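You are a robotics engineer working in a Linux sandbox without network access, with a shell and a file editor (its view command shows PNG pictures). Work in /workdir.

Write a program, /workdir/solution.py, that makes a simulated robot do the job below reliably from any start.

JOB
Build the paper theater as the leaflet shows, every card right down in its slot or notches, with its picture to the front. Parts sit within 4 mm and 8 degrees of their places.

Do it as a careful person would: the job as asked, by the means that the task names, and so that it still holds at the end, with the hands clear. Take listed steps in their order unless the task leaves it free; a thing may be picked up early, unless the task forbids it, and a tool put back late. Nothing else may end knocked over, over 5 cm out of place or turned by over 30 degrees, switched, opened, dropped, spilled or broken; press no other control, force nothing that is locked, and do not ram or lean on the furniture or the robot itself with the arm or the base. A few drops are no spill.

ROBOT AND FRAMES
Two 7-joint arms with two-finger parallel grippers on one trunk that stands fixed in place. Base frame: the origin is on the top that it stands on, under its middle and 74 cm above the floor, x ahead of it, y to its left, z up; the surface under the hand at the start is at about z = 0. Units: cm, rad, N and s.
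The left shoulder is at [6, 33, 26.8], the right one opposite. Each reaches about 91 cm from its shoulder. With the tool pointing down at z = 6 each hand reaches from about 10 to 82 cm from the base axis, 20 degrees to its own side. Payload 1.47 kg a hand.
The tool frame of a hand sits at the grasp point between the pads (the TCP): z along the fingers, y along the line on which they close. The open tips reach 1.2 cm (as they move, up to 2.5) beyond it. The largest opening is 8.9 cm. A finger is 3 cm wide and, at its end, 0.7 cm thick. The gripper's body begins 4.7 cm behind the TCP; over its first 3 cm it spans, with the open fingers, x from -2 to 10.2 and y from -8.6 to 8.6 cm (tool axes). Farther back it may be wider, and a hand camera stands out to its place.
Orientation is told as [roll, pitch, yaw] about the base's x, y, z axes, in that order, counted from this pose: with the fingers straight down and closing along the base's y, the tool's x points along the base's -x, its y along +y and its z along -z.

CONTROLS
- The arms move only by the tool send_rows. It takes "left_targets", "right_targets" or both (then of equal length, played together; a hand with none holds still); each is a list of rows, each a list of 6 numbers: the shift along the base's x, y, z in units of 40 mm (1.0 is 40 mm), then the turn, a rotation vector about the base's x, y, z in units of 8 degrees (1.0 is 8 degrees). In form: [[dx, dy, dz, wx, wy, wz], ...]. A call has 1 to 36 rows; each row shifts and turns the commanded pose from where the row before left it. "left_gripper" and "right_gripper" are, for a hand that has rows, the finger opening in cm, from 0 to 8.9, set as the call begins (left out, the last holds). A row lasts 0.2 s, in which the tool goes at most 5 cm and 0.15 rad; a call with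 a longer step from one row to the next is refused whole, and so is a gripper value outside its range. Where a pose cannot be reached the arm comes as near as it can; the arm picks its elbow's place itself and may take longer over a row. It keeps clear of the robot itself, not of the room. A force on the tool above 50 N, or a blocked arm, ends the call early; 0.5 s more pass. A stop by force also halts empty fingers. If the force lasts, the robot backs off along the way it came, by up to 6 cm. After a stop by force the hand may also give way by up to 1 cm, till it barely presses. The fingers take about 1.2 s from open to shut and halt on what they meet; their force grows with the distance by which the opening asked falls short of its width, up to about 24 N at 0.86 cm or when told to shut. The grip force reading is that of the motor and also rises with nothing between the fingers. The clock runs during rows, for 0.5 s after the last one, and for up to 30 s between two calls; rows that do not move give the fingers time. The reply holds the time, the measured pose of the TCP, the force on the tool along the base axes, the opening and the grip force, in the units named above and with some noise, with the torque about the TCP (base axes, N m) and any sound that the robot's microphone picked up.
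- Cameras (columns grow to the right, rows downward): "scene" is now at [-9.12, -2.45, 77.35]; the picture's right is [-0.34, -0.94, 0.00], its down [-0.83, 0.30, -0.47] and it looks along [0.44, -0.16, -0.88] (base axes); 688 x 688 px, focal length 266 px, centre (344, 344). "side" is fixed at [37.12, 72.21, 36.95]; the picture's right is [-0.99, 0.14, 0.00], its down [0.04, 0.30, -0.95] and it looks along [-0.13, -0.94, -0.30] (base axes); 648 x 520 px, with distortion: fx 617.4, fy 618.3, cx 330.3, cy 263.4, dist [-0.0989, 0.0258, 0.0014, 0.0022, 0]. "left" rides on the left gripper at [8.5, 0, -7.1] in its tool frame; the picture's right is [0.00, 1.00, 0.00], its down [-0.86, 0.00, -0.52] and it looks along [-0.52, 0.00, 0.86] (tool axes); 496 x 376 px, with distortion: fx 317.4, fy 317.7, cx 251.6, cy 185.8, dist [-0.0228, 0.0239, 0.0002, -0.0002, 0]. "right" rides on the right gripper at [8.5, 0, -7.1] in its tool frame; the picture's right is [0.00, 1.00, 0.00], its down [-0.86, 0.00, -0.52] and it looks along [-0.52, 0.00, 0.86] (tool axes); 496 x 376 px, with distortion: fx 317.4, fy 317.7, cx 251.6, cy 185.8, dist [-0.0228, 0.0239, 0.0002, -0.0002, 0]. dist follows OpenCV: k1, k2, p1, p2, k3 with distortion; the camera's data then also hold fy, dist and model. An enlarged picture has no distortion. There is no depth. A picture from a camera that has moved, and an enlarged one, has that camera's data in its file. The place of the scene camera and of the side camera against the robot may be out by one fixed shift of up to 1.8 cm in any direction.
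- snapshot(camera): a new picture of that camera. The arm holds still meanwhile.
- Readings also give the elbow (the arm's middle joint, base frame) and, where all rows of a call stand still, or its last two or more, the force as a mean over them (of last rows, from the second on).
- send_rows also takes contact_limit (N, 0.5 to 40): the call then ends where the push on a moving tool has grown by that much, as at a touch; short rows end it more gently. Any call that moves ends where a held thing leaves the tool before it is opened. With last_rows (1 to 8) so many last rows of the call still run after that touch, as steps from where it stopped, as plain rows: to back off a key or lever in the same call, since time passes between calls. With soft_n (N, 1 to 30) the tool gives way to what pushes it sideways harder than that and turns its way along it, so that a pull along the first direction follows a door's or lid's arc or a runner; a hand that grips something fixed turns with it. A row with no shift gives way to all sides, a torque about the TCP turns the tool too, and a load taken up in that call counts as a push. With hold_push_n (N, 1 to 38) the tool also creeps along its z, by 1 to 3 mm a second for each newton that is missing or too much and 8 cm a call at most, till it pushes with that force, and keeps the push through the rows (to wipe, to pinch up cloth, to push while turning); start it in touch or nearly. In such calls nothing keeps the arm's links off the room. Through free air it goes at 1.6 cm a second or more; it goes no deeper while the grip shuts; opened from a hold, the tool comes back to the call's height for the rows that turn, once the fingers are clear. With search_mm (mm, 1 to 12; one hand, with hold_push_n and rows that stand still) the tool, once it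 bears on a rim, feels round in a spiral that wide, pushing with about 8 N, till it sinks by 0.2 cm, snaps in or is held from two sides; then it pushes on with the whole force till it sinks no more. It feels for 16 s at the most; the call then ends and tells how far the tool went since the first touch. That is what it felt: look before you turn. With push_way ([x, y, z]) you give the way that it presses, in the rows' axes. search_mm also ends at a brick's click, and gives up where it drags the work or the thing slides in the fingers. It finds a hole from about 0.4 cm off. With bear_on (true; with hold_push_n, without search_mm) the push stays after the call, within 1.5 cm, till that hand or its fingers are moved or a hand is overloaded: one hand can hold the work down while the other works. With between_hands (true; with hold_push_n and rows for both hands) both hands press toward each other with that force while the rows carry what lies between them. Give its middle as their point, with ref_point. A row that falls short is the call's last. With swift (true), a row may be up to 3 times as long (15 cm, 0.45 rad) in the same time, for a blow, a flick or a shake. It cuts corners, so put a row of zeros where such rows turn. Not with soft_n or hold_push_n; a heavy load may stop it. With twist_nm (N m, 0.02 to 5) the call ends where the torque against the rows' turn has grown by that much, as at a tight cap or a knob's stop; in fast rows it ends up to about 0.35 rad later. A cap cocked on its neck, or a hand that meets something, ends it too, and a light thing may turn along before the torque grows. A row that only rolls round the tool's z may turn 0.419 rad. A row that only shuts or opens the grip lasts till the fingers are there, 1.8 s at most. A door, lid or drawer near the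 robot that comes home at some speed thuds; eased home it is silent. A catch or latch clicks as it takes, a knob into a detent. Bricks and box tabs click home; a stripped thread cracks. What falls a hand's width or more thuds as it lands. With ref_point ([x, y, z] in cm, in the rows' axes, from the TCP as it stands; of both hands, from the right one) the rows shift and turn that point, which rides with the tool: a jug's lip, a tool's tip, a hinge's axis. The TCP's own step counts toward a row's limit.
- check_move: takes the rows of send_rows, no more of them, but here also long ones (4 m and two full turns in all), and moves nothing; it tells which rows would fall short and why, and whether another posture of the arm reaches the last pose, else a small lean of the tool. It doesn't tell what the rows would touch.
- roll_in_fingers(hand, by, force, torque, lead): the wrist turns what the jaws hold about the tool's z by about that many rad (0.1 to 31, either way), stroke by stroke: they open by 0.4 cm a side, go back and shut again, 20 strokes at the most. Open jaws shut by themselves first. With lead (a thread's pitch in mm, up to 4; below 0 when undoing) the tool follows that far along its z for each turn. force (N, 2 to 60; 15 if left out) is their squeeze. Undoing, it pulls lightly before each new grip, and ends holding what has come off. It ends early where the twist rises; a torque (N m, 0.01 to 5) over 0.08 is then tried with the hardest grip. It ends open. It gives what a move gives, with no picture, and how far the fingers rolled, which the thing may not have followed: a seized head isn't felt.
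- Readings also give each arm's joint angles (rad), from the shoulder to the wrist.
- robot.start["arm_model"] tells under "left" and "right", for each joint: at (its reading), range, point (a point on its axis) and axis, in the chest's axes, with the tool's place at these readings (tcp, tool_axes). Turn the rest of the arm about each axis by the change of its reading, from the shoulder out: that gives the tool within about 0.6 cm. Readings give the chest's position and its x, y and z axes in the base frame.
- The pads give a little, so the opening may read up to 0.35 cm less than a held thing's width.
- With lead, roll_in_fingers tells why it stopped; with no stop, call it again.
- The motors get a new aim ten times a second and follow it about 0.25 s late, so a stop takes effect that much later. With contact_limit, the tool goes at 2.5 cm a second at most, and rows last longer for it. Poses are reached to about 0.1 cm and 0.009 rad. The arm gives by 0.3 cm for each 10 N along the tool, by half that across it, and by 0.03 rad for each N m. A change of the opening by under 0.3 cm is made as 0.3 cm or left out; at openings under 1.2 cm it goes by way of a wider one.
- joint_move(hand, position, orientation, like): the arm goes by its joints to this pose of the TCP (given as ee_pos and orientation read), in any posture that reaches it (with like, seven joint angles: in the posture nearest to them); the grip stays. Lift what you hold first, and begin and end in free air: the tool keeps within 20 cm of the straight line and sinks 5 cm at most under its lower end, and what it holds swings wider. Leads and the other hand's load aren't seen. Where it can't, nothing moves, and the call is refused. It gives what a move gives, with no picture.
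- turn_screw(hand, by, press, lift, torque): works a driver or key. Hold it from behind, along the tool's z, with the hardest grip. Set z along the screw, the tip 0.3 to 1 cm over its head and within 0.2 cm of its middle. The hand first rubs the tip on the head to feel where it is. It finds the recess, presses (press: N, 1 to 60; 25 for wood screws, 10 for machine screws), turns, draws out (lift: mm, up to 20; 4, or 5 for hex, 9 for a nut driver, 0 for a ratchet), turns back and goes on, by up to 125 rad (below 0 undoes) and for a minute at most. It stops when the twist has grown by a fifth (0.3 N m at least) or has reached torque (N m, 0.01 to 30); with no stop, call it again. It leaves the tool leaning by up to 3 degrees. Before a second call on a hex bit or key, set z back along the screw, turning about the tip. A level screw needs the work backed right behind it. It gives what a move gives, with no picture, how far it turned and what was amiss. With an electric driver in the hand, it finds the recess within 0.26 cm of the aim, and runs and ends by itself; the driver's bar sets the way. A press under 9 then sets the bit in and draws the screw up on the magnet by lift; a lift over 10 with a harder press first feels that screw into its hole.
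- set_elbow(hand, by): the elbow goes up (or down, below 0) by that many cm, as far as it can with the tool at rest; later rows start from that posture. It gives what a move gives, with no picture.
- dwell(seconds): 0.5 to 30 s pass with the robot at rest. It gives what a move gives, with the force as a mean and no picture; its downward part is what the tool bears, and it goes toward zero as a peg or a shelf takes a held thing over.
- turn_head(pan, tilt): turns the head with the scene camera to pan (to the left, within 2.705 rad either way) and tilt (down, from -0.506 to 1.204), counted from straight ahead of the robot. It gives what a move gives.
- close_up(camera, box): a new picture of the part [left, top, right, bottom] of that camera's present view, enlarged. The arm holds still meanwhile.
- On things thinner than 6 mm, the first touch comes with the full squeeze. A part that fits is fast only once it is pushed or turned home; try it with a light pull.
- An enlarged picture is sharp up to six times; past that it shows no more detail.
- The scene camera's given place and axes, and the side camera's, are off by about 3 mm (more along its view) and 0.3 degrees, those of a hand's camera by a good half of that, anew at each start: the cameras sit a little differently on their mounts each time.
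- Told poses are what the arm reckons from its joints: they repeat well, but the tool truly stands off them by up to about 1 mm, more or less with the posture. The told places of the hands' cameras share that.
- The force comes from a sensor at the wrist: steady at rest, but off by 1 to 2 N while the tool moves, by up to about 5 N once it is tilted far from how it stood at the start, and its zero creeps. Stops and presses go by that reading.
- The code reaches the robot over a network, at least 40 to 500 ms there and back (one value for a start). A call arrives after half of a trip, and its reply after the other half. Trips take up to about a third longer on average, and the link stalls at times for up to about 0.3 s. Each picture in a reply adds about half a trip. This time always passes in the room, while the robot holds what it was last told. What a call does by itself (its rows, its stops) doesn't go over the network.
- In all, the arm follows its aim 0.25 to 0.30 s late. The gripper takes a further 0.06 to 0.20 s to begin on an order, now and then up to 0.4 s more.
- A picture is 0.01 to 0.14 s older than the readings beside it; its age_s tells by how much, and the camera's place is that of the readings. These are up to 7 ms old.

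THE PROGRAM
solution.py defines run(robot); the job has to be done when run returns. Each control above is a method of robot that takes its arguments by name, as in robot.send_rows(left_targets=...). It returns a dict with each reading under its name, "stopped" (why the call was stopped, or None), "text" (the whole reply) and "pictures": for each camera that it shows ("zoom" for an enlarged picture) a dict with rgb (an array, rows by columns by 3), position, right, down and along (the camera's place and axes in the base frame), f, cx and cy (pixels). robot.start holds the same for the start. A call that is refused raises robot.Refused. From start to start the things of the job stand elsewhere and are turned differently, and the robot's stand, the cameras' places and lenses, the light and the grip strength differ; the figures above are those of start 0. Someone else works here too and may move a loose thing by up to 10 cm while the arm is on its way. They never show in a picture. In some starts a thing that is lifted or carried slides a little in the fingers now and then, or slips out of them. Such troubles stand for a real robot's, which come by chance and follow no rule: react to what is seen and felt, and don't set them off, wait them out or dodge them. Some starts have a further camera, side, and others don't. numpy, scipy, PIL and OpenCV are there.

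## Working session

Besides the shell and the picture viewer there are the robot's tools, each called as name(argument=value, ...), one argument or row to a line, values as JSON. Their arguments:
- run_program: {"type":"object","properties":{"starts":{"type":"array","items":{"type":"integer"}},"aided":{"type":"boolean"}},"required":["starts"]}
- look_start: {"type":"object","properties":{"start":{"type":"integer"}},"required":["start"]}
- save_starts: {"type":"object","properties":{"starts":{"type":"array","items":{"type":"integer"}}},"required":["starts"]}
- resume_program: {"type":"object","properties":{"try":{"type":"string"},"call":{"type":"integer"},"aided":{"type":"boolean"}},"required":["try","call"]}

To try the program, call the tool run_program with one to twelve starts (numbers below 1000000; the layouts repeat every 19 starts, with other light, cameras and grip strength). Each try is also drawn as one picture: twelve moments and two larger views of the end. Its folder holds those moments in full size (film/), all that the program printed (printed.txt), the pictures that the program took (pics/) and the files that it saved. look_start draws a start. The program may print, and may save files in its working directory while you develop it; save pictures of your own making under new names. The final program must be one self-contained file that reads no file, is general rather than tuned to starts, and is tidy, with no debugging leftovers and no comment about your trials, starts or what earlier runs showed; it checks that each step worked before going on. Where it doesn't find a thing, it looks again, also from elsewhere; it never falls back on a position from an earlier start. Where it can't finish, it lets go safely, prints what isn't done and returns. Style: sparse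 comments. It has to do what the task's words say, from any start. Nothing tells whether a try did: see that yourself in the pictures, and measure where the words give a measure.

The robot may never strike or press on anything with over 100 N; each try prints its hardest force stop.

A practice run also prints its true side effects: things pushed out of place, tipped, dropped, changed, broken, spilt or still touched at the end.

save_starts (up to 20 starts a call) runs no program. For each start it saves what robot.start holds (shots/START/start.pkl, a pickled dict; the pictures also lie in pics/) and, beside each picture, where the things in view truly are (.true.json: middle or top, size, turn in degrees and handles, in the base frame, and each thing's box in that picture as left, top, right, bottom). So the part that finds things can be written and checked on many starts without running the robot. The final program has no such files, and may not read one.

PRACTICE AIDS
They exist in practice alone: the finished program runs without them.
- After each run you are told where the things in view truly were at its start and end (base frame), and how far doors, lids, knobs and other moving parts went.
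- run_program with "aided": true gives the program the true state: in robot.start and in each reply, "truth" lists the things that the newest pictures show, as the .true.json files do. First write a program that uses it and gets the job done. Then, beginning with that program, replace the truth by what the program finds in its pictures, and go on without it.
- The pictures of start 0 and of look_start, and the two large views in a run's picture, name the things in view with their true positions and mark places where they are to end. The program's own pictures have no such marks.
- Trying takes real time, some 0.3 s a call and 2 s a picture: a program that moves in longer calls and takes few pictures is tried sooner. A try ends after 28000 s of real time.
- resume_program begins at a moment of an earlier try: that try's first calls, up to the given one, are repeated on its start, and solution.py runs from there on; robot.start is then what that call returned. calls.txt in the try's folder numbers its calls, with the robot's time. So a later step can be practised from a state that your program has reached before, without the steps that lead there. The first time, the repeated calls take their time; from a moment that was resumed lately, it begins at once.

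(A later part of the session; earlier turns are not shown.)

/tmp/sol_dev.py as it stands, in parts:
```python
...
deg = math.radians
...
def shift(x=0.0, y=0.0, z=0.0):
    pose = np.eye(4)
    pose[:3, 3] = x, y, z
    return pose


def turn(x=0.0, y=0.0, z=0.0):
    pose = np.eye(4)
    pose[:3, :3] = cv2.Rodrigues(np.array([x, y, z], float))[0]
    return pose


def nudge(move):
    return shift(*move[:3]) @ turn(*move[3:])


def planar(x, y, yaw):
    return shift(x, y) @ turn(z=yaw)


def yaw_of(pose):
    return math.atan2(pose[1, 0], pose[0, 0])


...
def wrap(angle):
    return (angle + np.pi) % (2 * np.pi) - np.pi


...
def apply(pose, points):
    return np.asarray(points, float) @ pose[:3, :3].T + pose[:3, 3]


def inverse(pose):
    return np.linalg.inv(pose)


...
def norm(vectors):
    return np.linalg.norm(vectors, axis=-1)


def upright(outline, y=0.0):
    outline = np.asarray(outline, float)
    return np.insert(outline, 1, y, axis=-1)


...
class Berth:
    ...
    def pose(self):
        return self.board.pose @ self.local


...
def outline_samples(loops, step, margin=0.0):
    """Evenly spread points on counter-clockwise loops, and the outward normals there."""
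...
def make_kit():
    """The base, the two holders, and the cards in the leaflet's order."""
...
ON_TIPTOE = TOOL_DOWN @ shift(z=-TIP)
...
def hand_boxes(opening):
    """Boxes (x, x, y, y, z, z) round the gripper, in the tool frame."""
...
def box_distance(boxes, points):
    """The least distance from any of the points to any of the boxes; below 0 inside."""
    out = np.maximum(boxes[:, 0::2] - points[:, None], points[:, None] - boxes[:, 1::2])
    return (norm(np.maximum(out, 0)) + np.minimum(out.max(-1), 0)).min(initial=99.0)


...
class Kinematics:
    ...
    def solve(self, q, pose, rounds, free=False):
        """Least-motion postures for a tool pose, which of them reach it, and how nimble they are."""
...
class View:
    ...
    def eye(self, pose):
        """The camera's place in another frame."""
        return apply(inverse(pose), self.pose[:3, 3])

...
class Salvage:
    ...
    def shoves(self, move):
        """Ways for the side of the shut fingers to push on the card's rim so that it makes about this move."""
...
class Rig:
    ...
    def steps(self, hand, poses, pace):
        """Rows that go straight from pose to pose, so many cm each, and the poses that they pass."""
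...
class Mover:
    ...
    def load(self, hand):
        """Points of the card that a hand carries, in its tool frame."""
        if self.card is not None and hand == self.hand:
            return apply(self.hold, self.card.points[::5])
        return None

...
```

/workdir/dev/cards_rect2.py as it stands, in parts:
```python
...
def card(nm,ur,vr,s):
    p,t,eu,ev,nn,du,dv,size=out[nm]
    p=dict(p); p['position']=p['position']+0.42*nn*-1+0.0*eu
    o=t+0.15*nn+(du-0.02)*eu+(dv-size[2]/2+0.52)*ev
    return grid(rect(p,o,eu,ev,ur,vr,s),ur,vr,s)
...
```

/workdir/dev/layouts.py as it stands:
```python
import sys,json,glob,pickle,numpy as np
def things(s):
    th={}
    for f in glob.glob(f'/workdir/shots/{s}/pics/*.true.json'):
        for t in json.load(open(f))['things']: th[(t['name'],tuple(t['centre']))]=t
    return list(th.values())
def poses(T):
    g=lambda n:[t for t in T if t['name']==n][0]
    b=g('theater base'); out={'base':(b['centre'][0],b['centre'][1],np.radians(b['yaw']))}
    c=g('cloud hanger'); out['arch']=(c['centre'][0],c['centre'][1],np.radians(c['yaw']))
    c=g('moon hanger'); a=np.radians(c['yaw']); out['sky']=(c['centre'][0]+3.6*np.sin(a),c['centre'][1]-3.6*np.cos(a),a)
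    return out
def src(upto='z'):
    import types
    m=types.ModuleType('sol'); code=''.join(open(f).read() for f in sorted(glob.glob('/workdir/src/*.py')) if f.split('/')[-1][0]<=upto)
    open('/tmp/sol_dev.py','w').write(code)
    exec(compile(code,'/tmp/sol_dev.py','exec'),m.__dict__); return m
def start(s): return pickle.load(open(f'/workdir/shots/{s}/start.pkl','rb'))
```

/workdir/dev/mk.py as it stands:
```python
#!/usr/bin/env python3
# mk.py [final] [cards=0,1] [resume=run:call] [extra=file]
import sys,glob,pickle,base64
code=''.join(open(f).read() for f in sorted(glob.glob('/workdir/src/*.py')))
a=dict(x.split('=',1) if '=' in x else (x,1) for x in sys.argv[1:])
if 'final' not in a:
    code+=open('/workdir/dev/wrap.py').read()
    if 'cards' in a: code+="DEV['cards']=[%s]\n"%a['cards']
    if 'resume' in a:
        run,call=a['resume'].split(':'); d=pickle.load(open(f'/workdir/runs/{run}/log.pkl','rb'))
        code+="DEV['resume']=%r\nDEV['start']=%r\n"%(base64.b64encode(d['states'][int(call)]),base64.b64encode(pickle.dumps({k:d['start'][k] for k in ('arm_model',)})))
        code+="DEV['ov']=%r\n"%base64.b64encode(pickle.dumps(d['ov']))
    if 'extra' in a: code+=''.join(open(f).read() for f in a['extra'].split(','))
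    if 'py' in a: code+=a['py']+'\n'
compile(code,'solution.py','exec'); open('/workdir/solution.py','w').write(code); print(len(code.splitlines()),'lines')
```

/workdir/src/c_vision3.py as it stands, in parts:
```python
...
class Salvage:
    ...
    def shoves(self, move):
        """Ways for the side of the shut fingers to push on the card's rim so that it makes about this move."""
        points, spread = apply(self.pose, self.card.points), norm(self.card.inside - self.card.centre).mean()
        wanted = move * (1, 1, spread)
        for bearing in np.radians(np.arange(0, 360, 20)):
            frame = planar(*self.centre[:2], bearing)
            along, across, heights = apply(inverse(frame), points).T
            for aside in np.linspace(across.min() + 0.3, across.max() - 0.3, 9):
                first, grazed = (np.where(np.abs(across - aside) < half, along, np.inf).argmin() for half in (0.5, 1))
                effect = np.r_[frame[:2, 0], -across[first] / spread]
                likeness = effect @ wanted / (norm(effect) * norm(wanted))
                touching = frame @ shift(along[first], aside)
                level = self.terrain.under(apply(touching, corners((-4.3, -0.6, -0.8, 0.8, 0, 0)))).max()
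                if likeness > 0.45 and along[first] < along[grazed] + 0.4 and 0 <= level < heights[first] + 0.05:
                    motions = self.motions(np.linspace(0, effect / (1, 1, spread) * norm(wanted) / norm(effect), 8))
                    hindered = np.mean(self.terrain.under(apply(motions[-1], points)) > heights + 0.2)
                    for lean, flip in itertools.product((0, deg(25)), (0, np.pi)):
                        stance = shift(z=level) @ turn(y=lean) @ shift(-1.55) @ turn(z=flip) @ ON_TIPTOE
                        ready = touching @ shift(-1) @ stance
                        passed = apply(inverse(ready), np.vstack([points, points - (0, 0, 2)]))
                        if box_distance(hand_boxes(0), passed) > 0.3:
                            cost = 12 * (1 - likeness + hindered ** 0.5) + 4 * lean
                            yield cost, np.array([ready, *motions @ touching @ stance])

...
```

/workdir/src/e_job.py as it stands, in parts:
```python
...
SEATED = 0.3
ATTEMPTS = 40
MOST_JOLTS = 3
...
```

```bash
cd /workdir; awk '/== hedgehog/,/== toadstool/' runs/064_start113/log.txt | grep -v "picture\|line STOP\| look (\|verdict n1" | cut -c1-150 | head -90
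```

```text
== hedgehog #153 t337 right cost 1.7 lean -0 u 0.5
  #165 show q0.89 d [-5.328  5.244] -167.53° raw [ 0.2  -0.15]
   STOP #167 joint_move stopped (right hand): the held thing left the tool; the commanded pose is now the measured one
   SOUND #167 heard thud
    #167 swing posture off [-0.235  0.019 -0.086 -0.036  0.147 -0.16   0.456]
   ! #167 lay_down: Trouble the card has slipped out of the fingers
>> recover hedgehog #167 t369
  #179 verdict n3 r1.36 l0.49 c(8.3 -23.4 0.2) n[-0.  0. -1.] up[ 0.99 -0.15 -0.  ] mid [  8.3 -23.3   0.2] 
  no grasp
  slide right c16.9 n9 press lean 25 edge -5.32 turn 0 to c(3.8 -17.6 0.2) n[-0.  0. -1.] up[ 0.99 -0.15 -0.  ]
    #188 wiped err [0.16 0.04 0.05] [-3. -7.  4.] F [4.8, -2.2, 15.3]
>> recover hedgehog #190 t430
  #199 verdict n2 r1.33 l0.43 c(3.9 -17.7 0.1) n[ 0.  0. -1.] up[ 0.99 -0.12  0.  ] mid [  4.  -17.6   0.1] 
  no grasp
  slide right c10.6 n9 shove lean 25 edge -5.32 turn -47 to c(3.6 -15.9 0.1) n[ 0. -0. -1.] up[ 0.59 -0.81  0.  ]
    #206 wiped err [ 0.01 -0.06  0.01] [ 3.  1. -8.] F [-0.8, 0.2, 0.4]
>> recover hedgehog #208 t489
  #217 verdict n2 r1.38 l0.41 c(4.0 -17.3 0.1) n[ 0.  0. -1.] up[ 0.98 -0.18  0.  ] mid [  4.1 -17.1   0.1] 
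  no grasp
  slide right c10.9 n9 shove lean 25 edge -5.32 turn -40 to c(4.8 -16.0 0.1) n[ 0. -0. -1.] up[ 0.63 -0.77  0.  ]
    #227 wiped err [-0.05  0.02  0.  ] [-2. -1. -1.] F [-1.2, -0.1, 0.6]
>> recover hedgehog #229 t551
  #240 verdict n2 r1.40 l0.42 c(4.5 -16.9 0.1) n[-0.  0. -1.] up[ 0.97 -0.25 -0.  ] mid [  4.5 -16.8   0.1] 
  no grasp
  slide left c16.3 n9 shove lean 25 edge -5.32 turn -47 to c(5.7 -16.5 0.1) n[ 0.  0. -1.] up[ 0.48 -0.88 -0.  ]
    #251 wiped err [-0.01 -0.03  0.06] [-6. -3.  1.] F [0.1, -0.9, -0.3]
   SHORT #253 row 1 (row 1: the arm would meet the other arm; short by 1.2 cm and 0.0 rad)
>> recover hedgehog #253 t626
   SHORT #254 row 1 (row 1: the arm would meet the other arm; short by 2.3 cm and 0.0 rad)
  #264 verdict n2 r1.41 l0.49 c(5.5 -17.3 0.1) n[ 0.  0. -1.] up[ 0.94 -0.34  0.  ] mid [  5.6 -17.2   0.1] 
  no grasp
  slide right c11.6 n9 shove lean 25 edge -5.32 turn -44 to c(6.2 -16.1 0.1) n[ 0. -0. -1.] up[ 0.44 -0.9   0.  ]
    #271 wiped err [ 0.03 -0.    0.04] [-1. -2.  1.] F [-1.4, -0.3, 0.6]
>> recover hedgehog #273 t688
  #282 verdict n2 r1.43 l0.47 c(6.5 -16.6 0.1) n[ 0.  0. -1.] up[ 0.86 -0.52  0.  ] mid [  6.6 -16.5   0.1] 
  no grasp
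  slide right c9.0 n9 shove lean 25 edge -5.32 turn -44 to c(7.2 -15.4 0.1) n[ 0. -0. -1.] up[ 0.25 -0.97  0.  ]
    #289 wiped err [0.01 0.04 0.01] [-3.  5.  3.] F [-1.4, -0.3, 0.5]
>> recover hedgehog #291 t743
  #300 verdict n2 r1.36 l0.49 c(7.7 -15.8 0.1) n[ 0. -0. -1.] up[ 0.68 -0.74  0.  ] mid [  7.8 -15.8   0.1] 
  no grasp
  slide right c10.9 n9 shove lean 25 edge -5.32 turn -46 to c(8.7 -15.0 0.1) n[-0. -0. -1.] up[-0.07 -1.    0.  ]
    #307 wiped err [-0.09 -0.05  0.03] [-4.  4.  5.] F [-1.4, 0.1, 0.1]
>> recover hedgehog #309 t800
  #318 verdict n2 r1.43 l0.38 c(8.8 -15.6 0.1) n[ 0. -0. -1.] up[ 0.52 -0.85  0.  ] mid [  8.9 -15.6   0.1] 
  no grasp
  slide right c10.2 n9 shove lean 25 edge -5.32 turn -39 to c(9.1 -14.1 0.1) n[ 0. -0. -1.] up[-0.14 -0.99  0.  ]
    #325 wiped err [-0.01 -0.01  0.03] [-2. -3.  5.] F [-1.4, 0.2, 0.2]
>> recover hedgehog #327 t856
  #336 verdict n2 r1.43 l0.42 c(9.4 -14.8 0.1) n[ 0. -0. -1.] up[ 0.41 -0.91  0.  ] mid [  9.6 -14.8   0.1] 
  no grasp
  slide right c9.4 n9 shove lean 25 edge -5.32 turn -43 to c(8.7 -13.6 0.1) n[ 0. -0. -1.] up[-0.32 -0.95  0.  ]
    #345 wiped err [0.03 0.03 0.04] [-0. -2. -1.] F [-1.7, 0.0, 0.2]
>> recover hedgehog #347 t917
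  #356 verdict n2 r1.41 l0.50 c(9.4 -13.6 0.1) n[ 0. -0. -1.] up[ 0.19 -0.98  0.  ] mid [  9.5 -13.6   0.1] 
  no grasp
  slide right c8.3 n9 shove lean 25 edge -5.32 turn -45 to c(10.4 -12.7 0.1) n[-0. -0. -1.] up[-0.57 -0.82  0.  ]
    #363 wiped err [-0.05  0.01  0.01] [-3.  6. -3.] F [-1.4, -0.3, -0.3]
>> recover hedgehog #365 t971
  #377 verdict n3 r1.41 l0.46 c(9.6 -13.5 0.2) n[ 0.  0. -1.] up[ 0.16 -0.99 -0.  ] mid [  9.7 -13.5   0.2] 
  no grasp
  slide left c9.9 n9 shove lean 0 edge -5.32 turn -32 to c(8.7 -15.0 0.2) n[ 0. -0. -1.] up[-0.39 -0.92 -0.  ]
    #389 wiped err [-0.02  0.02  0.06] [-2. -1. -5.] F [0.4, -0.1, 0.3]
>> recover hedgehog #391 t1044
  #401 verdict n2 r1.40 l0.41 c(8.4 -14.8 0.1) n[-0. -0. -1.] up[-0.24 -0.97  0.  ] mid [  8.6 -14.9   0.1] 
  no grasp
  slide left c12.6 n9 shove lean 0 edge -5.32 turn -33 to c(7.2 -15.9 0.1) n[-0. -0. -1.] up[-0.72 -0.69  0.  ]
    #414 wiped err [-0.05  0.06  0.17] [ -2.  -2. -16.] F [0.7, 0.9, 2.4]
   SHORT #415 row 2 (row 2: the arm would meet the other arm; short by 0.4 cm and 0.0 rad)
   SHORT #416 row 1 (row 1: the arm would meet the other arm; short by 2.4 cm and 0.0 rad)
>> recover hedgehog #416 t1109
   SHORT #417 row 1 (row 1: the arm would meet the other arm; short by 2.4 cm and 0.0 rad)
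    #419 swing posture off [-1.78   0.262 -0.316 -0.088  1.956  0.916 -0.626]
  #428 verdict n2 r1.43 l0.43 c(7.0 -15.6 0.1) n[-0.  0. -1.] up[-0.59 -0.81  0.  ] mid [  7.1 -15.7   0.1] 
  no grasp
  slide right c10.6 n9 shove lean 25 edge -5.32 turn 14 to c(4.9 -14.8 0.1) n[-0.  0. -1.] up[-0.38 -0.93  0.  ]
    #435 wiped err [-0.03 -0.02  0.01] [ 4.  2. -1.] F [-1.1, 0.3, 0.3]
>> recover hedgehog #437 t1172
  #446 verdict n2 r1.37 l0.53 c(4.8 -15.1 0.1) n[-0. -0. -1.] up[-0.46 -0.89  0.  ] mid [  5.  -15.2   0.1] 
  no grasp
  slide right c14.7 n9 shove lean 25 edge -5.32 turn -21 to c(3.0 -14.4 0.1) n[-0.  0. -1.] up[-0.75 -0.66  0.  ]
    #453 wiped err [-0.03  0.04  0.04] [ 3. -5. -2.] F [-1.0, 0.3, 0.2]
>> recover hedgehog #455 t1231
  #464 verdict n2 r1.36 l0.46 c(4.2 -14.8 0.1) n[-0. -0. -1.] up[-0.5  -0.86  0.  ] mid [  4.3 -14.9   0.1] 
  no grasp
  slide right c13.8 n9 shove lean 25 edge -5.32 turn -8 to c(2.2 -14.8 0.1) n[-0. -0. -1.] up[-0.61 -0.79  0.  ]
    #471 wiped err [-0.02  0.02  0.05] [2. 0. 1.] F [-1.4, -0.1, 0.1]
>> recover hedgehog #473 t1286
  #482 verdict n2 r1.35 l0.38 c(2.1 -14.5 0.1) n[ 0. -0. -1.] up[-0.57 -0.82  0.  ] mid [  2.2 -14.6   0.1] 
  no grasp
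```

```bash
cd /workdir; export OMP_NUM_THREADS=1; cat > dev/shove_data.py <<'EOF'
import sys; sys.path.insert(0,'/workdir/dev')
from ul import *
from scipy.spatial.transform import Rotation as R
S=src(); out=[]
def tool(r,h):
    p=S.shift(*r[h+'_ee_pos']); p[:3,:3]=R.from_euler('xyz',r[h+'_orientation']).as_matrix(); return p@S.TOOL_DOWN
for f in sorted(glob.glob('runs/*/log.txt')):
    if ' slide ' not in open(f).read(): continue
    try: d=pickle.load(open(f[:-3]+'pkl','rb'))
    except Exception as e: continue
    V=[x for x in d['fits'] if x[0]=='verdict']; npic=0; L=d['log']; ev=[]
    for i,(n,name,k,r) in enumerate(L):
        npic+=len(r.get('pictures') or {})
        for h in S.HANDS:
            t=k.get(h+'_targets')
            if t and len(t)==2 and np.allclose(t[0],t[1]) and (abs(t[0][2]*8-0.07)<1e-3 or abs(t[0][2]*8+0.4)<1e-3) and 'contact_limit' not in k and r.get(h+'_opening',1)<0.1:
                path=[tool(r,h)]; j=i+1
                while j<len(L) and L[j][2].get('contact_limit') in (4,24):
                    p=path[-1]; seg=[]
                    for row in L[j][2][h+'_targets']:
                        m=np.array(row)*S.ROW_UNIT; p=S.shift(*p[:3,3])@S.nudge(m)@S.shift(*-p[:3,3])@p; seg.append(p)
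                    e=tool(L[j][3],h); path+=seg[:1+int(np.argmin([S.norm((q-e)[:3,3]) for q in seg]))]; j+=1
                ev.append((npic,n,t[0][2]>0,np.array(path)))
    for a,(npic,n,shove,path) in enumerate(ev):
        before=[v for v in V if v[1]<=npic]
        if not before or len(path)<2: continue
        before=before[-1]; nxt=ev[a+1][0] if a+1<len(ev) else 1e9
        after=[v for v in V if npic<v[1]<=min(nxt,npic+10) and v[2]==before[2]]
        if after and after[-1][3][1]>1: out.append(dict(run=f.split('/')[1],n=n,shove=shove,card=before[2],a=before[3][0],b=after[-1][3][0],path=path))
pickle.dump(out,open('dev/shoves.pkl','wb'))
import collections
print(collections.Counter((o['card'],o['shove']) for o in out))
C={c.name:c for c in S.make_kit()[2]}
for o in out:
    if not o['shove']:
        t=np.degrees(S.yaw_of(o['path'][-1]@S.inverse(o['path'][0])))
        if abs(t)>8: print(o['run'],o['card'],'press turn %.0f got %.0f'%(t,np.degrees(S.wrap(np.arctan2(o['b'][1,2],o['b'][0,2])-np.arctan2(o['a'][1,2],o['a'][0,2])))))
EOF
time python3 dev/shove_data.py; cat dev/x_fric2.py | head -40
```

```text
Counter({('moon hanger', False): 37, ('cottage', True): 19, ('toadstool', True): 16, ('hedgehog', True): 15, ('moon hanger', True): 10, ('toadstool', False): 8, ('night sky', False): 7, ('right rail', False): 7, ('pine tree', True): 7, ('hedgehog', False): 6, ('night sky', True): 6, ('left rail', True): 6, ('cottage', False): 5, ('cloud hanger', True): 5, ('stage arch', False): 4, ('pine tree', False): 4, ('fence', False): 3, ('left rail', False): 3, ('stage arch', True): 2, ('right rail', True): 2, ('cloud hanger', False): 2})
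038_start57 night sky press turn 29 got 19
038_start64 toadstool press turn -12 got -10

def tr(b, name):
    b.rig.close_up(corners((0, 20, -22, 0, 0, 0)))
    t = [t for t in b.rig.state['truth'] if t['name'].startswith(name)][0]; return np.array(t['centre']), deg(t['yaw'])
def build(b):
    h = 'right'; rig = b.rig; b.park(*HANDS); c, yaw = tr(b, 'pine')
    def tool(c, yaw, ly=0):
        up = np.array([-math.sin(yaw), math.cos(yaw), 0]); return shift(*(c - up * 0.3)[:2], 0.3) @ turn(z=yaw + (np.pi if math.sin(yaw) < 0 else 0)) @ turn(y=ly) @ shift(-1.3 * np.sign(ly)) @ TOOL_DOWN @ shift(z=-TIP)
    b.go(h, b.planner.station(h, tool(c, yaw), 15))
    cases = [(2.5, 'f', 12, 0.6, 0, 0, None)] * 2 + [(2.5, 'f', 12, 0.6, 0, 0, 15)] * 2 + [(2.5, 'p', 0.4, 0.6, 0, 0, None)] * 2 + [(2.5, 'p', 0.4, 0.25, 0, 0, None)] * 2 + [(2.5, 'p', 0.4, 1.5, 0, 0, None)] * 2 + [(0, 'p', 0.4, 0.6, 0, 0, None)] * 2 + [(0, 'f', 12, 0.6, 0, 0, None)] * 2 \
        + [(2.5, 'p', 0.4, 0.6, 0.43, 0, 15)] * 2 + [(2.5, 'f', 12, 0.6, 0.43, 0, 15)] * 2 + [(2.5, 'f', 20, 0.6, 0, 0, None)] * 2 + [(2.5, 'p', 0.4, 0.6, 0, 0.7, None), (2.5, 'f', 12, 0.6, 0, -0.7, None), (0, 'f', 12, 0.6, 0, 0.7, None), (0, 'p', 0.4, 0.6, 0, -0.7, None)]
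    for k, (o, mode, F, pace, ly, rot, lim) in enumerate(cases):
      try:
        first = tool(c, yaw, ly); rig.fingers(h, o)
        rig.line(h, [shift(z=8) @ first, shift(z=1.5) @ first], 1.5); rig.line(h, [shift(z=-1.5) @ first], 0.2, 6)
        goal = np.array([10.5, -4 if c[1] < -9 else -14, 0.2]); way = (goal - c) * (1, 1, 0); way *= 6 / norm(way) * (not rot)
        a = rig.aim[h]; fs = []; z0 = rig.tool(h)[2, 3]; p0 = rig.tool(h)[:3, 3]
        if mode == 'p':
            a = shift(z=-F) @ a; rig.line(h, [a], 0.2); fs.append((rig.state[h + '_ft_force'], round(float(rig.tool(h)[2, 3] - z0), 2)))
        end = shift(*way) @ shift(*a[:3, 3]) @ turn(z=rot) @ shift(*-a[:3, 3]) @ a
        rows, _ = rig.steps(h, [end], pace)
        ok = rig.rows(h, [np.zeros(6)] * 4 * (mode == 'f') + rows, contact_limit=lim, **({} if mode == 'p' else dict(hold_push_n=F, push_way=[0, 0, -1]))); fs.append((rig.state[h + '_ft_force'], round(float(rig.tool(h)[2, 3] - z0), 2)))
        rig.aim[h] = rig.tool(h); went = norm((rig.tool(h)[:3, 3] - p0)[:2])
        rig.rise(h, 2, 0.5); rig.rise(h, 8); rig.line(h, [shift(10, 0, 6) @ rig.aim[h]])
        c2, y2 = tr(b, 'pine'); print('o%.1f %s F%g pace %.1f ly %.1f lim' % (o, mode, F, pace, ly), lim, ok, 'way', np.round(way, 1), 'rot %.0f' % math.degrees(rot), 'went %.1f got' % went, np.round(c2 - c, 1), 'ratio %.2f' % ((c2 - c) @ way / 6 / went), 'turn %.0f' % math.degrees(wrap(y2 - yaw)), fs); c, yaw = c2, y2
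      except Trouble as e: print('trouble', e); rig.rise(h, 10); rig.line(h, [shift(10, 0, 6) @ rig.aim[h]]); c, yaw = tr(b, 'pine')
Builder.build = build
real	0m3.781s
user	0m3.012s
sys	0m0.435s
```

```bash
cd /workdir; export OMP_NUM_THREADS=1; cat > dev/shove_sim.py <<'EOF'
import sys; sys.path.insert(0,'/workdir/dev')
from ul import *
import math
S=src(); C={c.name:c for c in S.make_kit()[2]}
def foot(tool,half=0.7):
    """footprint of the shut tips at card height: centre, axis, half length, half width"""
    ends=S.apply(tool,[(-1.5,0,S.TIP),(1.5,0,S.TIP)]); ax=tool[:2,0]/S.norm(tool[:2,0])
    if abs(tool[2,0])>0.2:
        lo=ends[ends[:,2].argmin()]; hi=ends[ends[:,2].argmax()]; d=(hi-lo)[:2]; d/=S.norm(d); return lo[:2]+0.15*d,ax,0.25,half
    return ends.mean(0)[:2],ax,1.5,half
def rot(a): return np.array([[math.cos(a),-math.sin(a)],[math.sin(a),math.cos(a)]])
def simulate(card,pose,path,k,mu,half=0.7):
    P,N=S.outline_samples(card.loops[:1],0.05); c0=S.apply(pose,card.centre)
    P=(S.apply(pose,S.upright(P))-c0)[:,:2]; N=(S.upright(N)@pose[:3,:3].T)[:,:2]
    c=k*S.norm(card.inside-card.centre).mean(); x=c0[:2].copy(); th=0.
    F=[foot(t,half) for t in path]; steps=[]
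    for a,b in zip(F,F[1:]):
        n=1+int(S.norm(b[0]-a[0])/0.08)
        for s in np.arange(1,n+1)/n:
            ax=a[1]+s*(b[1]-a[1]); steps.append((a[0]+s*(b[0]-a[0]),ax/S.norm(ax),a[2],a[3]))
    prev=F[0]
    for m,ax,hl,hw in steps:
        M=np.array([ax,(-ax[1],ax[0])]); Mp=np.array([prev[1],(-prev[1][1],prev[1][0])])
        for it in range(2):
            R=rot(th); W=P@R.T; L=(W+x-m)@M.T; ins=np.flatnonzero((abs(L[:,0])<hl)&(abs(L[:,1])<hw))
            if not len(ins): break
            cor=np.array([(a*hl,b*hw) for a in(-1,1) for b in(-1,1)])@M+m
            cand=np.vstack([M,-M,-(N[ins]@R.T)]); depth=(cor@cand.T).max(0)-((W[ins]+x)@cand.T).min(0); j=depth.argmin(); n=cand[j]; d=min(depth[j],0.2)
            r=W[ins].mean(0); t=np.array([-n[1],n[0]]); rp=np.array([-r[1],r[0]]); A=np.eye(2)+np.outer(rp,rp)/c**2
            vt=((r+x)-(((r+x-m)@M.T)@Mp+prev[0]))@t*(it==0)
            f=np.linalg.solve(A,d*n+vt*t)
            if abs(f@t)>mu*(f@n): 
                f=n+mu*np.sign(f@t)*t; f*=d/max(n@A@f,0.3)
            x+=f; th+=rp@f/c**2
        prev=(m,ax)
    return np.r_[x-c0[:2],th]
def moved(card,a,b):
    t=S.wrap(math.atan2(b[1,2],b[0,2])-math.atan2(a[1,2],a[0,2])); return np.r_[(S.apply(b,card.centre)-S.apply(a,card.centre))[:2],t]
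if __name__=='__main__':
    D=[o for o in pickle.load(open('dev/shoves.pkl','rb')) if o['shove'] and abs(o['a'][2,1])>0.995 and abs(o['b'][2,1])>0.995]
    got=np.array([moved(C[o['card']],o['a'],o['b']) for o in D]); ok=abs(got[:,2])<1.6; D=[o for o,k in zip(D,ok) if k]; got=got[ok]
    sp=np.array([S.norm(C[o['card']].inside-C[o['card']].centre).mean() for o in D]); print(len(D))
    names=np.array([o['card'] for o in D]); U=sorted(set(names)); print(U,[int((names==u).sum()) for u in U])
    plan=np.array([S.yaw_of(o['path'][-1]@S.inverse(o['path'][0])) for o in D])
    print('got/planned turn',[round(float((got[names==u,2]*np.sign(plan[names==u])).sum()/abs(plan[names==u]).sum()),2) for u in U])
    for k in (0.8,1,1.25,1.5,2):
        for mu in (0.1,0.4,1):
            sim=np.array([simulate(C[o['card']],o['a'],o['path'],k,mu) for o in D]); e=sim-got; e[:,2]*=sp; e=S.norm(e)
            print(k,mu,'median %.2f mean %.2f'%(np.median(e),e.mean()),np.round([np.median(e[names==u]) for u in U],2))
EOF
time python3 dev/shove_sim.py
```

```text
81
[np.str_('cloud hanger'), np.str_('cottage'), np.str_('hedgehog'), np.str_('left rail'), np.str_('moon hanger'), np.str_('night sky'), np.str_('pine tree'), np.str_('right rail'), np.str_('stage arch'), np.str_('toadstool')] [5, 18, 15, 6, 9, 5, 5, 2, 2, 14]
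got/planned turn [0.51, 0.3, 0.27, 0.54, 0.52, 0.43, 0.5, 0.84, 1.3, 0.5]
0.8 0.1 median 1.21 mean 1.22 [1.63 1.1  1.31 2.03 1.84 1.17 1.37 0.73 0.78 0.91]
0.8 0.4 median 1.27 mean 1.30 [1.96 1.14 1.31 2.03 1.91 1.16 1.41 0.94 0.87 0.96]
0.8 1 median 1.36 mean 1.38 [2.5  1.05 1.36 2.03 2.12 1.75 1.48 1.06 0.96 0.96]
1 0.1 median 0.88 mean 0.96 [1.23 0.92 1.09 1.25 1.39 0.74 1.04 0.54 0.74 0.58]
1 0.4 median 1.09 mean 1.13 [1.51 0.97 1.08 1.31 1.91 1.23 1.12 1.01 0.97 0.65]
1 1 median 1.17 mean 1.25 [2.12 1.04 1.22 1.33 2.03 1.54 1.19 1.05 0.96 0.67]
1.25 0.1 median 0.60 mean 0.69 [0.53 0.64 0.82 0.55 0.85 0.33 0.64 0.72 1.22 0.42]
1.25 0.4 median 0.88 mean 1.04 [1.65 0.87 1.07 0.67 1.09 0.72 0.9  1.19 1.49 0.5 ]
1.25 1 median 0.96 mean 1.17 [1.76 1.17 1.24 0.67 1.16 1.45 0.95 1.22 1.48 0.52]
1.5 0.1 median 0.55 mean 0.63 [0.68 0.5  0.65 0.69 0.47 0.18 0.57 0.86 1.59 0.33]
1.5 0.4 median 0.92 mean 1.11 [1.88 1.02 1.17 0.69 0.68 0.57 0.89 1.34 1.92 0.4 ]
1.5 1 median 1.10 mean 1.26 [1.91 1.26 1.32 0.7  1.04 1.54 1.12 1.38 1.93 0.41]
2 0.1 median 0.68 mean 0.82 [1.33 0.58 0.55 0.69 1.26 0.4  0.75 1.04 2.11 0.44]
2 0.4 median 1.29 mean 1.45 [3.24 1.42 1.34 1.48 2.   1.04 1.1  1.52 2.52 0.59]
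2 1 median 1.53 mean 1.66 [3.24 1.65 1.59 1.49 2.   1.96 1.53 1.56 2.56 0.72]
real	0m21.624s
user	0m21.514s
sys	0m0.060s
```

```bash
cd /workdir; export OMP_NUM_THREADS=1; cat > /tmp/q2.py <<'EOF'
import sys; sys.path.insert(0,'/workdir/dev')
from shove_sim import *
D=[o for o in pickle.load(open('dev/shoves.pkl','rb')) if o['shove'] and abs(o['a'][2,1])>0.995 and abs(o['b'][2,1])>0.995]
got=np.array([moved(C[o['card']],o['a'],o['b']) for o in D]); ok=abs(got[:,2])<1.6; D=[o for o,k in zip(D,ok) if k]; got=got[ok]
sp=np.array([S.norm(C[o['card']].inside-C[o['card']].centre).mean() for o in D])
names=np.array([o['card'] for o in D]); U=sorted(set(names))
for half in (0.35,0.5,0.7):
  for k in (1.3,1.5,1.8):
    for mu in (0,0.1):
        sim=np.array([simulate(C[o['card']],o['a'],o['path'],k,mu,half) for o in D]); e=sim-got; e[:,2]*=sp; e=S.norm(e)
        print(half,k,mu,'median %.2f mean %.2f'%(np.median(e),e.mean()),np.round([np.median(e[names==u]) for u in U],2))
EOF
python3 /tmp/q2.py
```

```text
0.35 1.3 0 median 0.47 mean 0.64 [0.6  0.51 0.35 0.6  0.76 0.42 0.55 0.32 1.18 0.47]
0.35 1.3 0.1 median 0.51 mean 0.69 [0.43 0.5  0.5  0.5  0.66 0.47 0.53 0.62 1.26 0.48]
0.35 1.5 0 median 0.47 mean 0.63 [0.79 0.39 0.26 0.53 0.58 0.51 0.47 0.45 1.54 0.45]
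0.35 1.5 0.1 median 0.50 mean 0.66 [0.96 0.46 0.36 0.66 0.59 0.32 0.41 0.76 1.57 0.47]
0.35 1.8 0 median 0.46 mean 0.73 [1.32 0.43 0.3  0.65 0.88 0.41 0.41 0.62 1.91 0.51]
0.35 1.8 0.1 median 0.55 mean 0.75 [1.29 0.46 0.29 0.62 0.8  0.34 0.47 0.87 1.93 0.5 ]
0.5 1.3 0 median 0.43 mean 0.59 [0.55 0.44 0.41 0.52 0.41 0.32 0.39 0.38 1.18 0.41]
0.5 1.3 0.1 median 0.52 mean 0.66 [0.41 0.54 0.54 0.53 0.42 0.42 0.59 0.7  1.26 0.42]
0.5 1.5 0 median 0.40 mean 0.57 [0.79 0.35 0.33 0.5  0.48 0.48 0.26 0.54 1.52 0.35]
0.5 1.5 0.1 median 0.51 mean 0.63 [0.9  0.49 0.51 0.6  0.48 0.29 0.48 0.82 1.57 0.4 ]
0.5 1.8 0 median 0.42 mean 0.68 [1.28 0.38 0.33 0.6  0.86 0.47 0.38 0.69 1.89 0.43]
0.5 1.8 0.1 median 0.54 mean 0.72 [1.23 0.44 0.4  0.63 0.87 0.25 0.45 0.95 1.93 0.42]
0.7 1.3 0 median 0.46 mean 0.55 [0.67 0.36 0.54 0.54 0.56 0.26 0.47 0.48 1.19 0.4 ]
0.7 1.3 0.1 median 0.55 mean 0.66 [0.45 0.56 0.79 0.52 0.67 0.27 0.61 0.75 1.3  0.36]
0.7 1.5 0 median 0.42 mean 0.52 [0.74 0.4  0.44 0.43 0.4  0.34 0.31 0.63 1.52 0.34]
0.7 1.5 0.1 median 0.55 mean 0.63 [0.68 0.5  0.65 0.69 0.47 0.18 0.57 0.86 1.59 0.33]
0.7 1.8 0 median 0.50 mean 0.63 [1.13 0.42 0.39 0.5  0.85 0.49 0.48 0.78 1.89 0.45]
0.7 1.8 0.1 median 0.66 mean 0.73 [1.1  0.57 0.59 0.86 0.92 0.27 0.47 0.99 1.94 0.4 ]
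```

```bash
cd /workdir; export OMP_NUM_THREADS=1; cat > /tmp/q3.py <<'EOF'
import sys; sys.path.insert(0,'/workdir/dev')
from shove_sim import *
globals().update({k:v for k,v in S.__dict__.items() if not k.startswith('__') and k not in('C',)})
def shoves(card,pose,move,k,tol,arc,centred,step=20):
    centre=apply(pose,card.centre); motions_=lambda moves: shift(*centre) @ np.array([planar(*m) for m in moves]) @ shift(*-centre)
    points, spread = apply(pose, card.points), k*norm(card.inside - card.centre).mean()
    wanted = move * (1, 1, spread)
    for bearing in np.radians(np.arange(0, 360, step)):
        frame = planar(*centre[:2], bearing)
        along, across, heights = apply(inverse(frame), points).T
        if centred:
            near=np.abs(across-across[:,None])<1
            firsts=np.flatnonzero(along<np.where(near,along,np.inf).min(1)+tol)
            firsts=firsts[np.unique(np.round(across[firsts]/(0.3*spread)),return_index=True)[1]]
            opts=[(f,across[f]) for f in firsts]
        else:
            opts=[]
            for aside in np.linspace(across.min() + 0.3, across.max() - 0.3, 9):
                first, grazed = (np.where(np.abs(across - aside) < half, along, np.inf).argmin() for half in (0.5, 1))
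                if along[first] < along[grazed] + tol: opts.append((first,aside))
        for first,aside in opts:
            effect = np.r_[frame[:2, 0], -across[first] / spread]
            likeness = effect @ wanted / (norm(effect) * norm(wanted))
            touching = frame @ shift(along[first], aside)
            if likeness > 0.4:
                full=effect / (1, 1, spread) * norm(wanted) / norm(effect)
                moves=np.linspace(0, full, 8)
                if arc: moves=[(*apply(turn(z=t/2),(x,y,0))[:2],t) for x,y,t in moves]
                motions = motions_(moves)
                stance = shift(-1.55) @ ON_TIPTOE
                ready = touching @ shift(-1) @ stance
                if box_distance(hand_boxes(0), apply(inverse(ready), points)) > 0.3:
                    yield 12*(1-likeness), np.array([ready, *motions @ touching @ stance]), np.array(moves[-1])
names=['hedgehog','cottage','toadstool','pine tree','moon hanger','left rail','night sky']
for var in [(1,0.4,0,0),(1.5,0.4,0,0),(1.5,0.4,1,0),(1.5,0.1,1,0),(1.5,0.1,1,1),(1.5,0.2,1,1),(1.7,0.15,1,1)]:
    rng=np.random.default_rng(0); res={}
    for name in names:
        card=C[name]
        for trial in range(8):
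            pose=shift(z=.15)@turn(z=rng.uniform(0,7))@turn(x=np.pi/2*rng.choice([-1,1])); a=rng.uniform(0,7)
            move=np.array([0,0,rng.choice([-1,1])*deg(60)]) if trial<5 else np.array([6*np.cos(a),6*np.sin(a),0])
            opts=sorted(shoves(card,pose,move,*var),key=lambda o:o[0]); kk=rng.uniform(1.25,1.8,3); u=rng.random(3); noise=rng.normal(size=(3,2))*0.12
            for j in range(3):
                o=opts[int(u[j]*len(opts)*0.35)]; g=simulate(card,shift(*noise[j])@pose,o[1],kk[j],0,0.6); sp=norm(card.inside-card.centre).mean()
                res.setdefault((trial<5,name),[]).append((g@move/(move@move),norm((g-o[2])*(1,1,sp)),norm(g[:2]),len(opts)))
    print(var)
    for t in (True,False): print('   turn' if t else '   move','progress',np.round([np.mean(res[t,n],0)[0] for n in names],2),'err',np.round([np.mean(res[t,n],0)[1] for n in names],1),'shift',np.round([np.mean(res[t,n],0)[2] for n in names],1),'n',np.round([np.mean(res[t,n],0)[3] for n in names]))
EOF
time python3 /tmp/q3.py
```

```text
(1, 0.4, 0, 0)
   turn progress [0.22 0.23 0.3  0.51 0.59 0.5  0.27] err [1.5 1.6 1.2 1.2 2.5 2.2 4.4] shift [1.  1.2 1.3 1.6 4.1 2.9 3. ] n [40. 38. 40. 39. 40. 37. 35.]
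   move progress [0.33 0.63 0.48 0.57 0.82 0.74 0.75] err [4.  2.3 3.3 2.6 1.6 1.7 1.3] shift [2.2 4.1 3.1 3.9 5.3 5.3 5.4] n [40. 39. 41. 35. 34. 36. 39.]
(1.5, 0.4, 0, 0)
   turn progress [0.39 0.36 0.25 0.51 0.45 0.55 0.24] err [1.4 1.6 1.7 1.2 2.9 1.9 5.6] shift [1.4 1.6 1.  1.7 3.3 2.9 2.7] n [28. 29. 31. 31. 31. 29. 28.]
   move progress [0.55 0.55 0.49 0.64 0.69 0.7  0.73] err [2.5 2.2 2.6 1.9 1.5 1.4 1.5] shift [3.7 3.9 3.4 4.3 4.5 4.7 4.9] n [40. 41. 43. 39. 37. 39. 42.]
(1.5, 0.4, 1, 0)
   turn progress [0.56 0.54 0.3  0.66 0.64 0.71 0.53] err [0.5 0.7 1.3 0.6 1.3 0.5 2.4] shift [2.1 2.4 1.3 2.2 4.7 4.  5.5] n [28. 29. 31. 31. 31. 29. 28.]
   move progress [0.65 0.71 0.68 0.82 0.73 0.77 0.81] err [1.5 0.7 1.1 0.4 1.  0.5 0.8] shift [4.6 5.2 5.  5.5 4.8 5.3 5.3] n [40. 41. 43. 39. 37. 39. 42.]
(1.5, 0.1, 1, 0)
   turn progress [0.59 0.59 0.62 0.69 0.53 0.75 0.66] err [0.4 0.4 0.3 0.3 2.3 0.4 1. ] shift [2.3 2.6 2.2 2.4 3.4 4.  6.9] n [13. 13. 16. 16. 15. 13. 13.]
   move progress [0.66 0.77 0.71 0.71 0.76 0.84 0.83] err [1.3 0.5 0.7 0.9 0.8 0.3 0.2] shift [4.7 5.4 5.3 4.9 5.1 5.5 5.7] n [23. 26. 29. 22. 18. 22. 19.]
(1.5, 0.1, 1, 1)
   turn progress [0.6  0.63 0.61 0.71 0.74 0.75 0.66] err [0.3 0.3 0.3 0.3 0.6 0.3 0.8] shift [2.5 2.8 2.2 2.5 5.  4.  7.3] n [ 8. 11. 11. 19. 19. 14. 12.]
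   move progress [0.87 0.81 0.7  0.8  0.85 0.76 0.84] err [0.4 0.4 0.6 0.3 0.3 0.4 0.4] shift [5.6 5.6 5.1 5.6 5.7 5.3 5.4] n [15. 19. 20. 22. 20. 19. 18.]
(1.5, 0.2, 1, 1)
   turn progress [0.64 0.65 0.58 0.7  0.73 0.74 0.66] err [0.3 0.3 0.3 0.4 0.6 0.4 0.8] shift [2.4 2.7 2.3 2.5 5.1 4.2 7.4] n [12. 15. 20. 24. 26. 22. 16.]
   move progress [0.8  0.82 0.67 0.74 0.85 0.81 0.88] err [0.6 0.5 0.5 0.7 0.3 0.4 0.2] shift [5.5 5.6 5.3 5.  5.7 5.3 5.9] n [20. 24. 26. 28. 28. 25. 28.]
(1.7, 0.15, 1, 1)
   turn progress [0.68 0.7  0.69 0.74 0.79 0.79 0.72] err [0.3 0.4 0.3 0.4 0.9 0.7 1.1] shift [2.7 2.9 2.3 2.6 5.3 4.2 7.8] n [ 9. 11. 11. 16. 19. 16. 12.]
   move progress [0.87 0.85 0.72 0.79 0.84 0.78 0.85] err [0.3 0.3 0.7 0.3 0.3 0.4 0.4] shift [5.8 5.7 5.1 5.5 5.4 5.  5.5] n [18. 22. 19. 24. 24. 20. 21.]
real	0m41.973s
user	0m41.450s
sys	0m0.492s
```

```bash
cd /workdir; cat > /tmp/e2.py <<'EOF'
import sys; sys.path.insert(0,'dev'); from ed import *
sub('c_vision3.py',"""        \"\"\"Ways for the side of the shut fingers to push on the card's rim so that it makes about this move.\"\"\"
        points, spread = apply(self.pose, self.card.points), norm(self.card.inside - self.card.centre).mean()
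""","""        \"\"\"Ways for the side of the shut fingers to push on a jutting part of the card, for about this move.\"\"\"
        points, spread = apply(self.pose, self.card.points), 1.5 * norm(self.card.inside - self.card.centre).mean()
""")
sub('c_vision3.py',"""            for aside in np.linspace(across.min() + 0.3, across.max() - 0.3, 9):
                first, grazed = (np.where(np.abs(across - aside) < half, along, np.inf).argmin() for half in (0.5, 1))
""","""            jutting = np.flatnonzero(along < np.where(np.abs(across - across[:, None]) < 1, along, np.inf).min(1) + 0.2)
            for first in jutting[np.unique(np.round(3.5 * across[jutting] / spread), return_index=True)[1]]:
""")
sub('c_vision3.py',"touching = frame @ shift(along[first], aside)","touching = frame @ shift(along[first], across[first])")
sub('c_vision3.py',"""                if likeness > 0.45 and along[first] < along[grazed] + 0.4 and 0 <= level < heights[first] + 0.05:
                    motions = self.motions(np.linspace(0, effect / (1, 1, spread) * norm(wanted) / norm(effect), 8))
""","""                if likeness > 0.4 and 0 <= level < heights[first] + 0.05:
                    steps = np.linspace(0, effect / (1, 1, spread) * norm(wanted) / norm(effect), 8)
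                    motions = self.motions([(*apply(turn(z=yaw / 2), (x, y, 0))[:2], yaw) for x, y, yaw in steps])
""")
sub('e_job.py',"[shift(z=-1.5) @ first], 0.2, 6)","[shift(z=-1.5) @ first], 0.1, 6)")
sub('e_job.py',"ATTEMPTS = 40","ATTEMPTS = 50")
EOF
python3 /tmp/e2.py && python3 dev/mk.py resume=064_start113:167 cards=4
```

```text
2752 lines
```

resume_program(
  try="064_start113",
  call=167,
  aided=false,
)

```text
start 113: the program ran to its end; ended at 1269 s after 317 calls; force stops 0; side effects: none; picture: runs/065_start113/film.png
truly, at the start (base frame, cm): theater base middle [34.9, -7.3, 1.1], turned -4.0 degrees; night sky card middle [35.5, -33.4, 7.5], turned -81.0 degrees; hill card middle [30.3, 19.3, 4.3], turned -62.0 degrees; pine tree card middle [29.0, -39.8, 5.2], turned -81.0 degrees; cottage card middle [25.9, 12.4, 4.4], turned -62.0 degrees; hedgehog card middle [27.5, -30.4, 3.2], turned -81.0 degrees; toadstool card middle [21.6, 20.3, 3.6], turned -62.0 degrees; fence card middle [21.1, -35.8, 2.4], turned -81.0 degrees; stage arch middle [33.7, 21.2, 7.5], turned -62.0 degrees; notched rail middle [20.9, 14.2, 2.2], turned -62.0 degrees; notched rail middle [24.6, -35.2, 2.2], turned -81.0 degrees; moon hanger middle [31.7, -34.1, 4.0], turned -81.0 degrees; cloud hanger middle [27.2, 17.6, 3.3], turned -62.0 degrees; card holder middle [28.2, -34.6, 0.9], turned -81.0 degrees; leaflet middle [63.4, 2.8, 13.3], turned -95.0 degrees; card holder middle [27.2, 17.6, 0.9], turned -62.0 degrees
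truly, at the end (base frame, cm): theater base middle [34.9, -7.3, 1.1], turned -4.0 degrees; night sky card middle [35.3, -1.3, 7.7], turned -4.0 degrees; hill card middle [35.1, -3.7, 4.5], turned -4.0 degrees; pine tree card middle [30.3, -5.8, 5.3], turned -4.0 degrees; cottage card middle [38.3, -6.3, 4.6], turned -4.0 degrees; hedgehog card middle [33.5, -8.4, 3.4], turned -4.0 degrees; toadstool card middle [21.6, 20.3, 3.6], turned -62.0 degrees; fence card middle [21.0, -35.8, 2.4], turned -81.0 degrees; stage arch middle [33.7, 21.2, 7.5], turned -62.0 degrees; notched rail middle [20.8, 14.2, 2.2], turned -62.0 degrees; notched rail middle [24.6, -35.2, 2.2], turned -81.0 degrees; moon hanger middle [31.7, -34.1, 4.0], turned -81.0 degrees; cloud hanger middle [27.2, 17.6, 3.3], turned -62.0 degrees; dauber cap middle [24.3, 52.5, 1.0], turned 90.0 degrees
Not finished, because a card has left its place and could no END t1269 calls 317 pics 58 cpu 257
```

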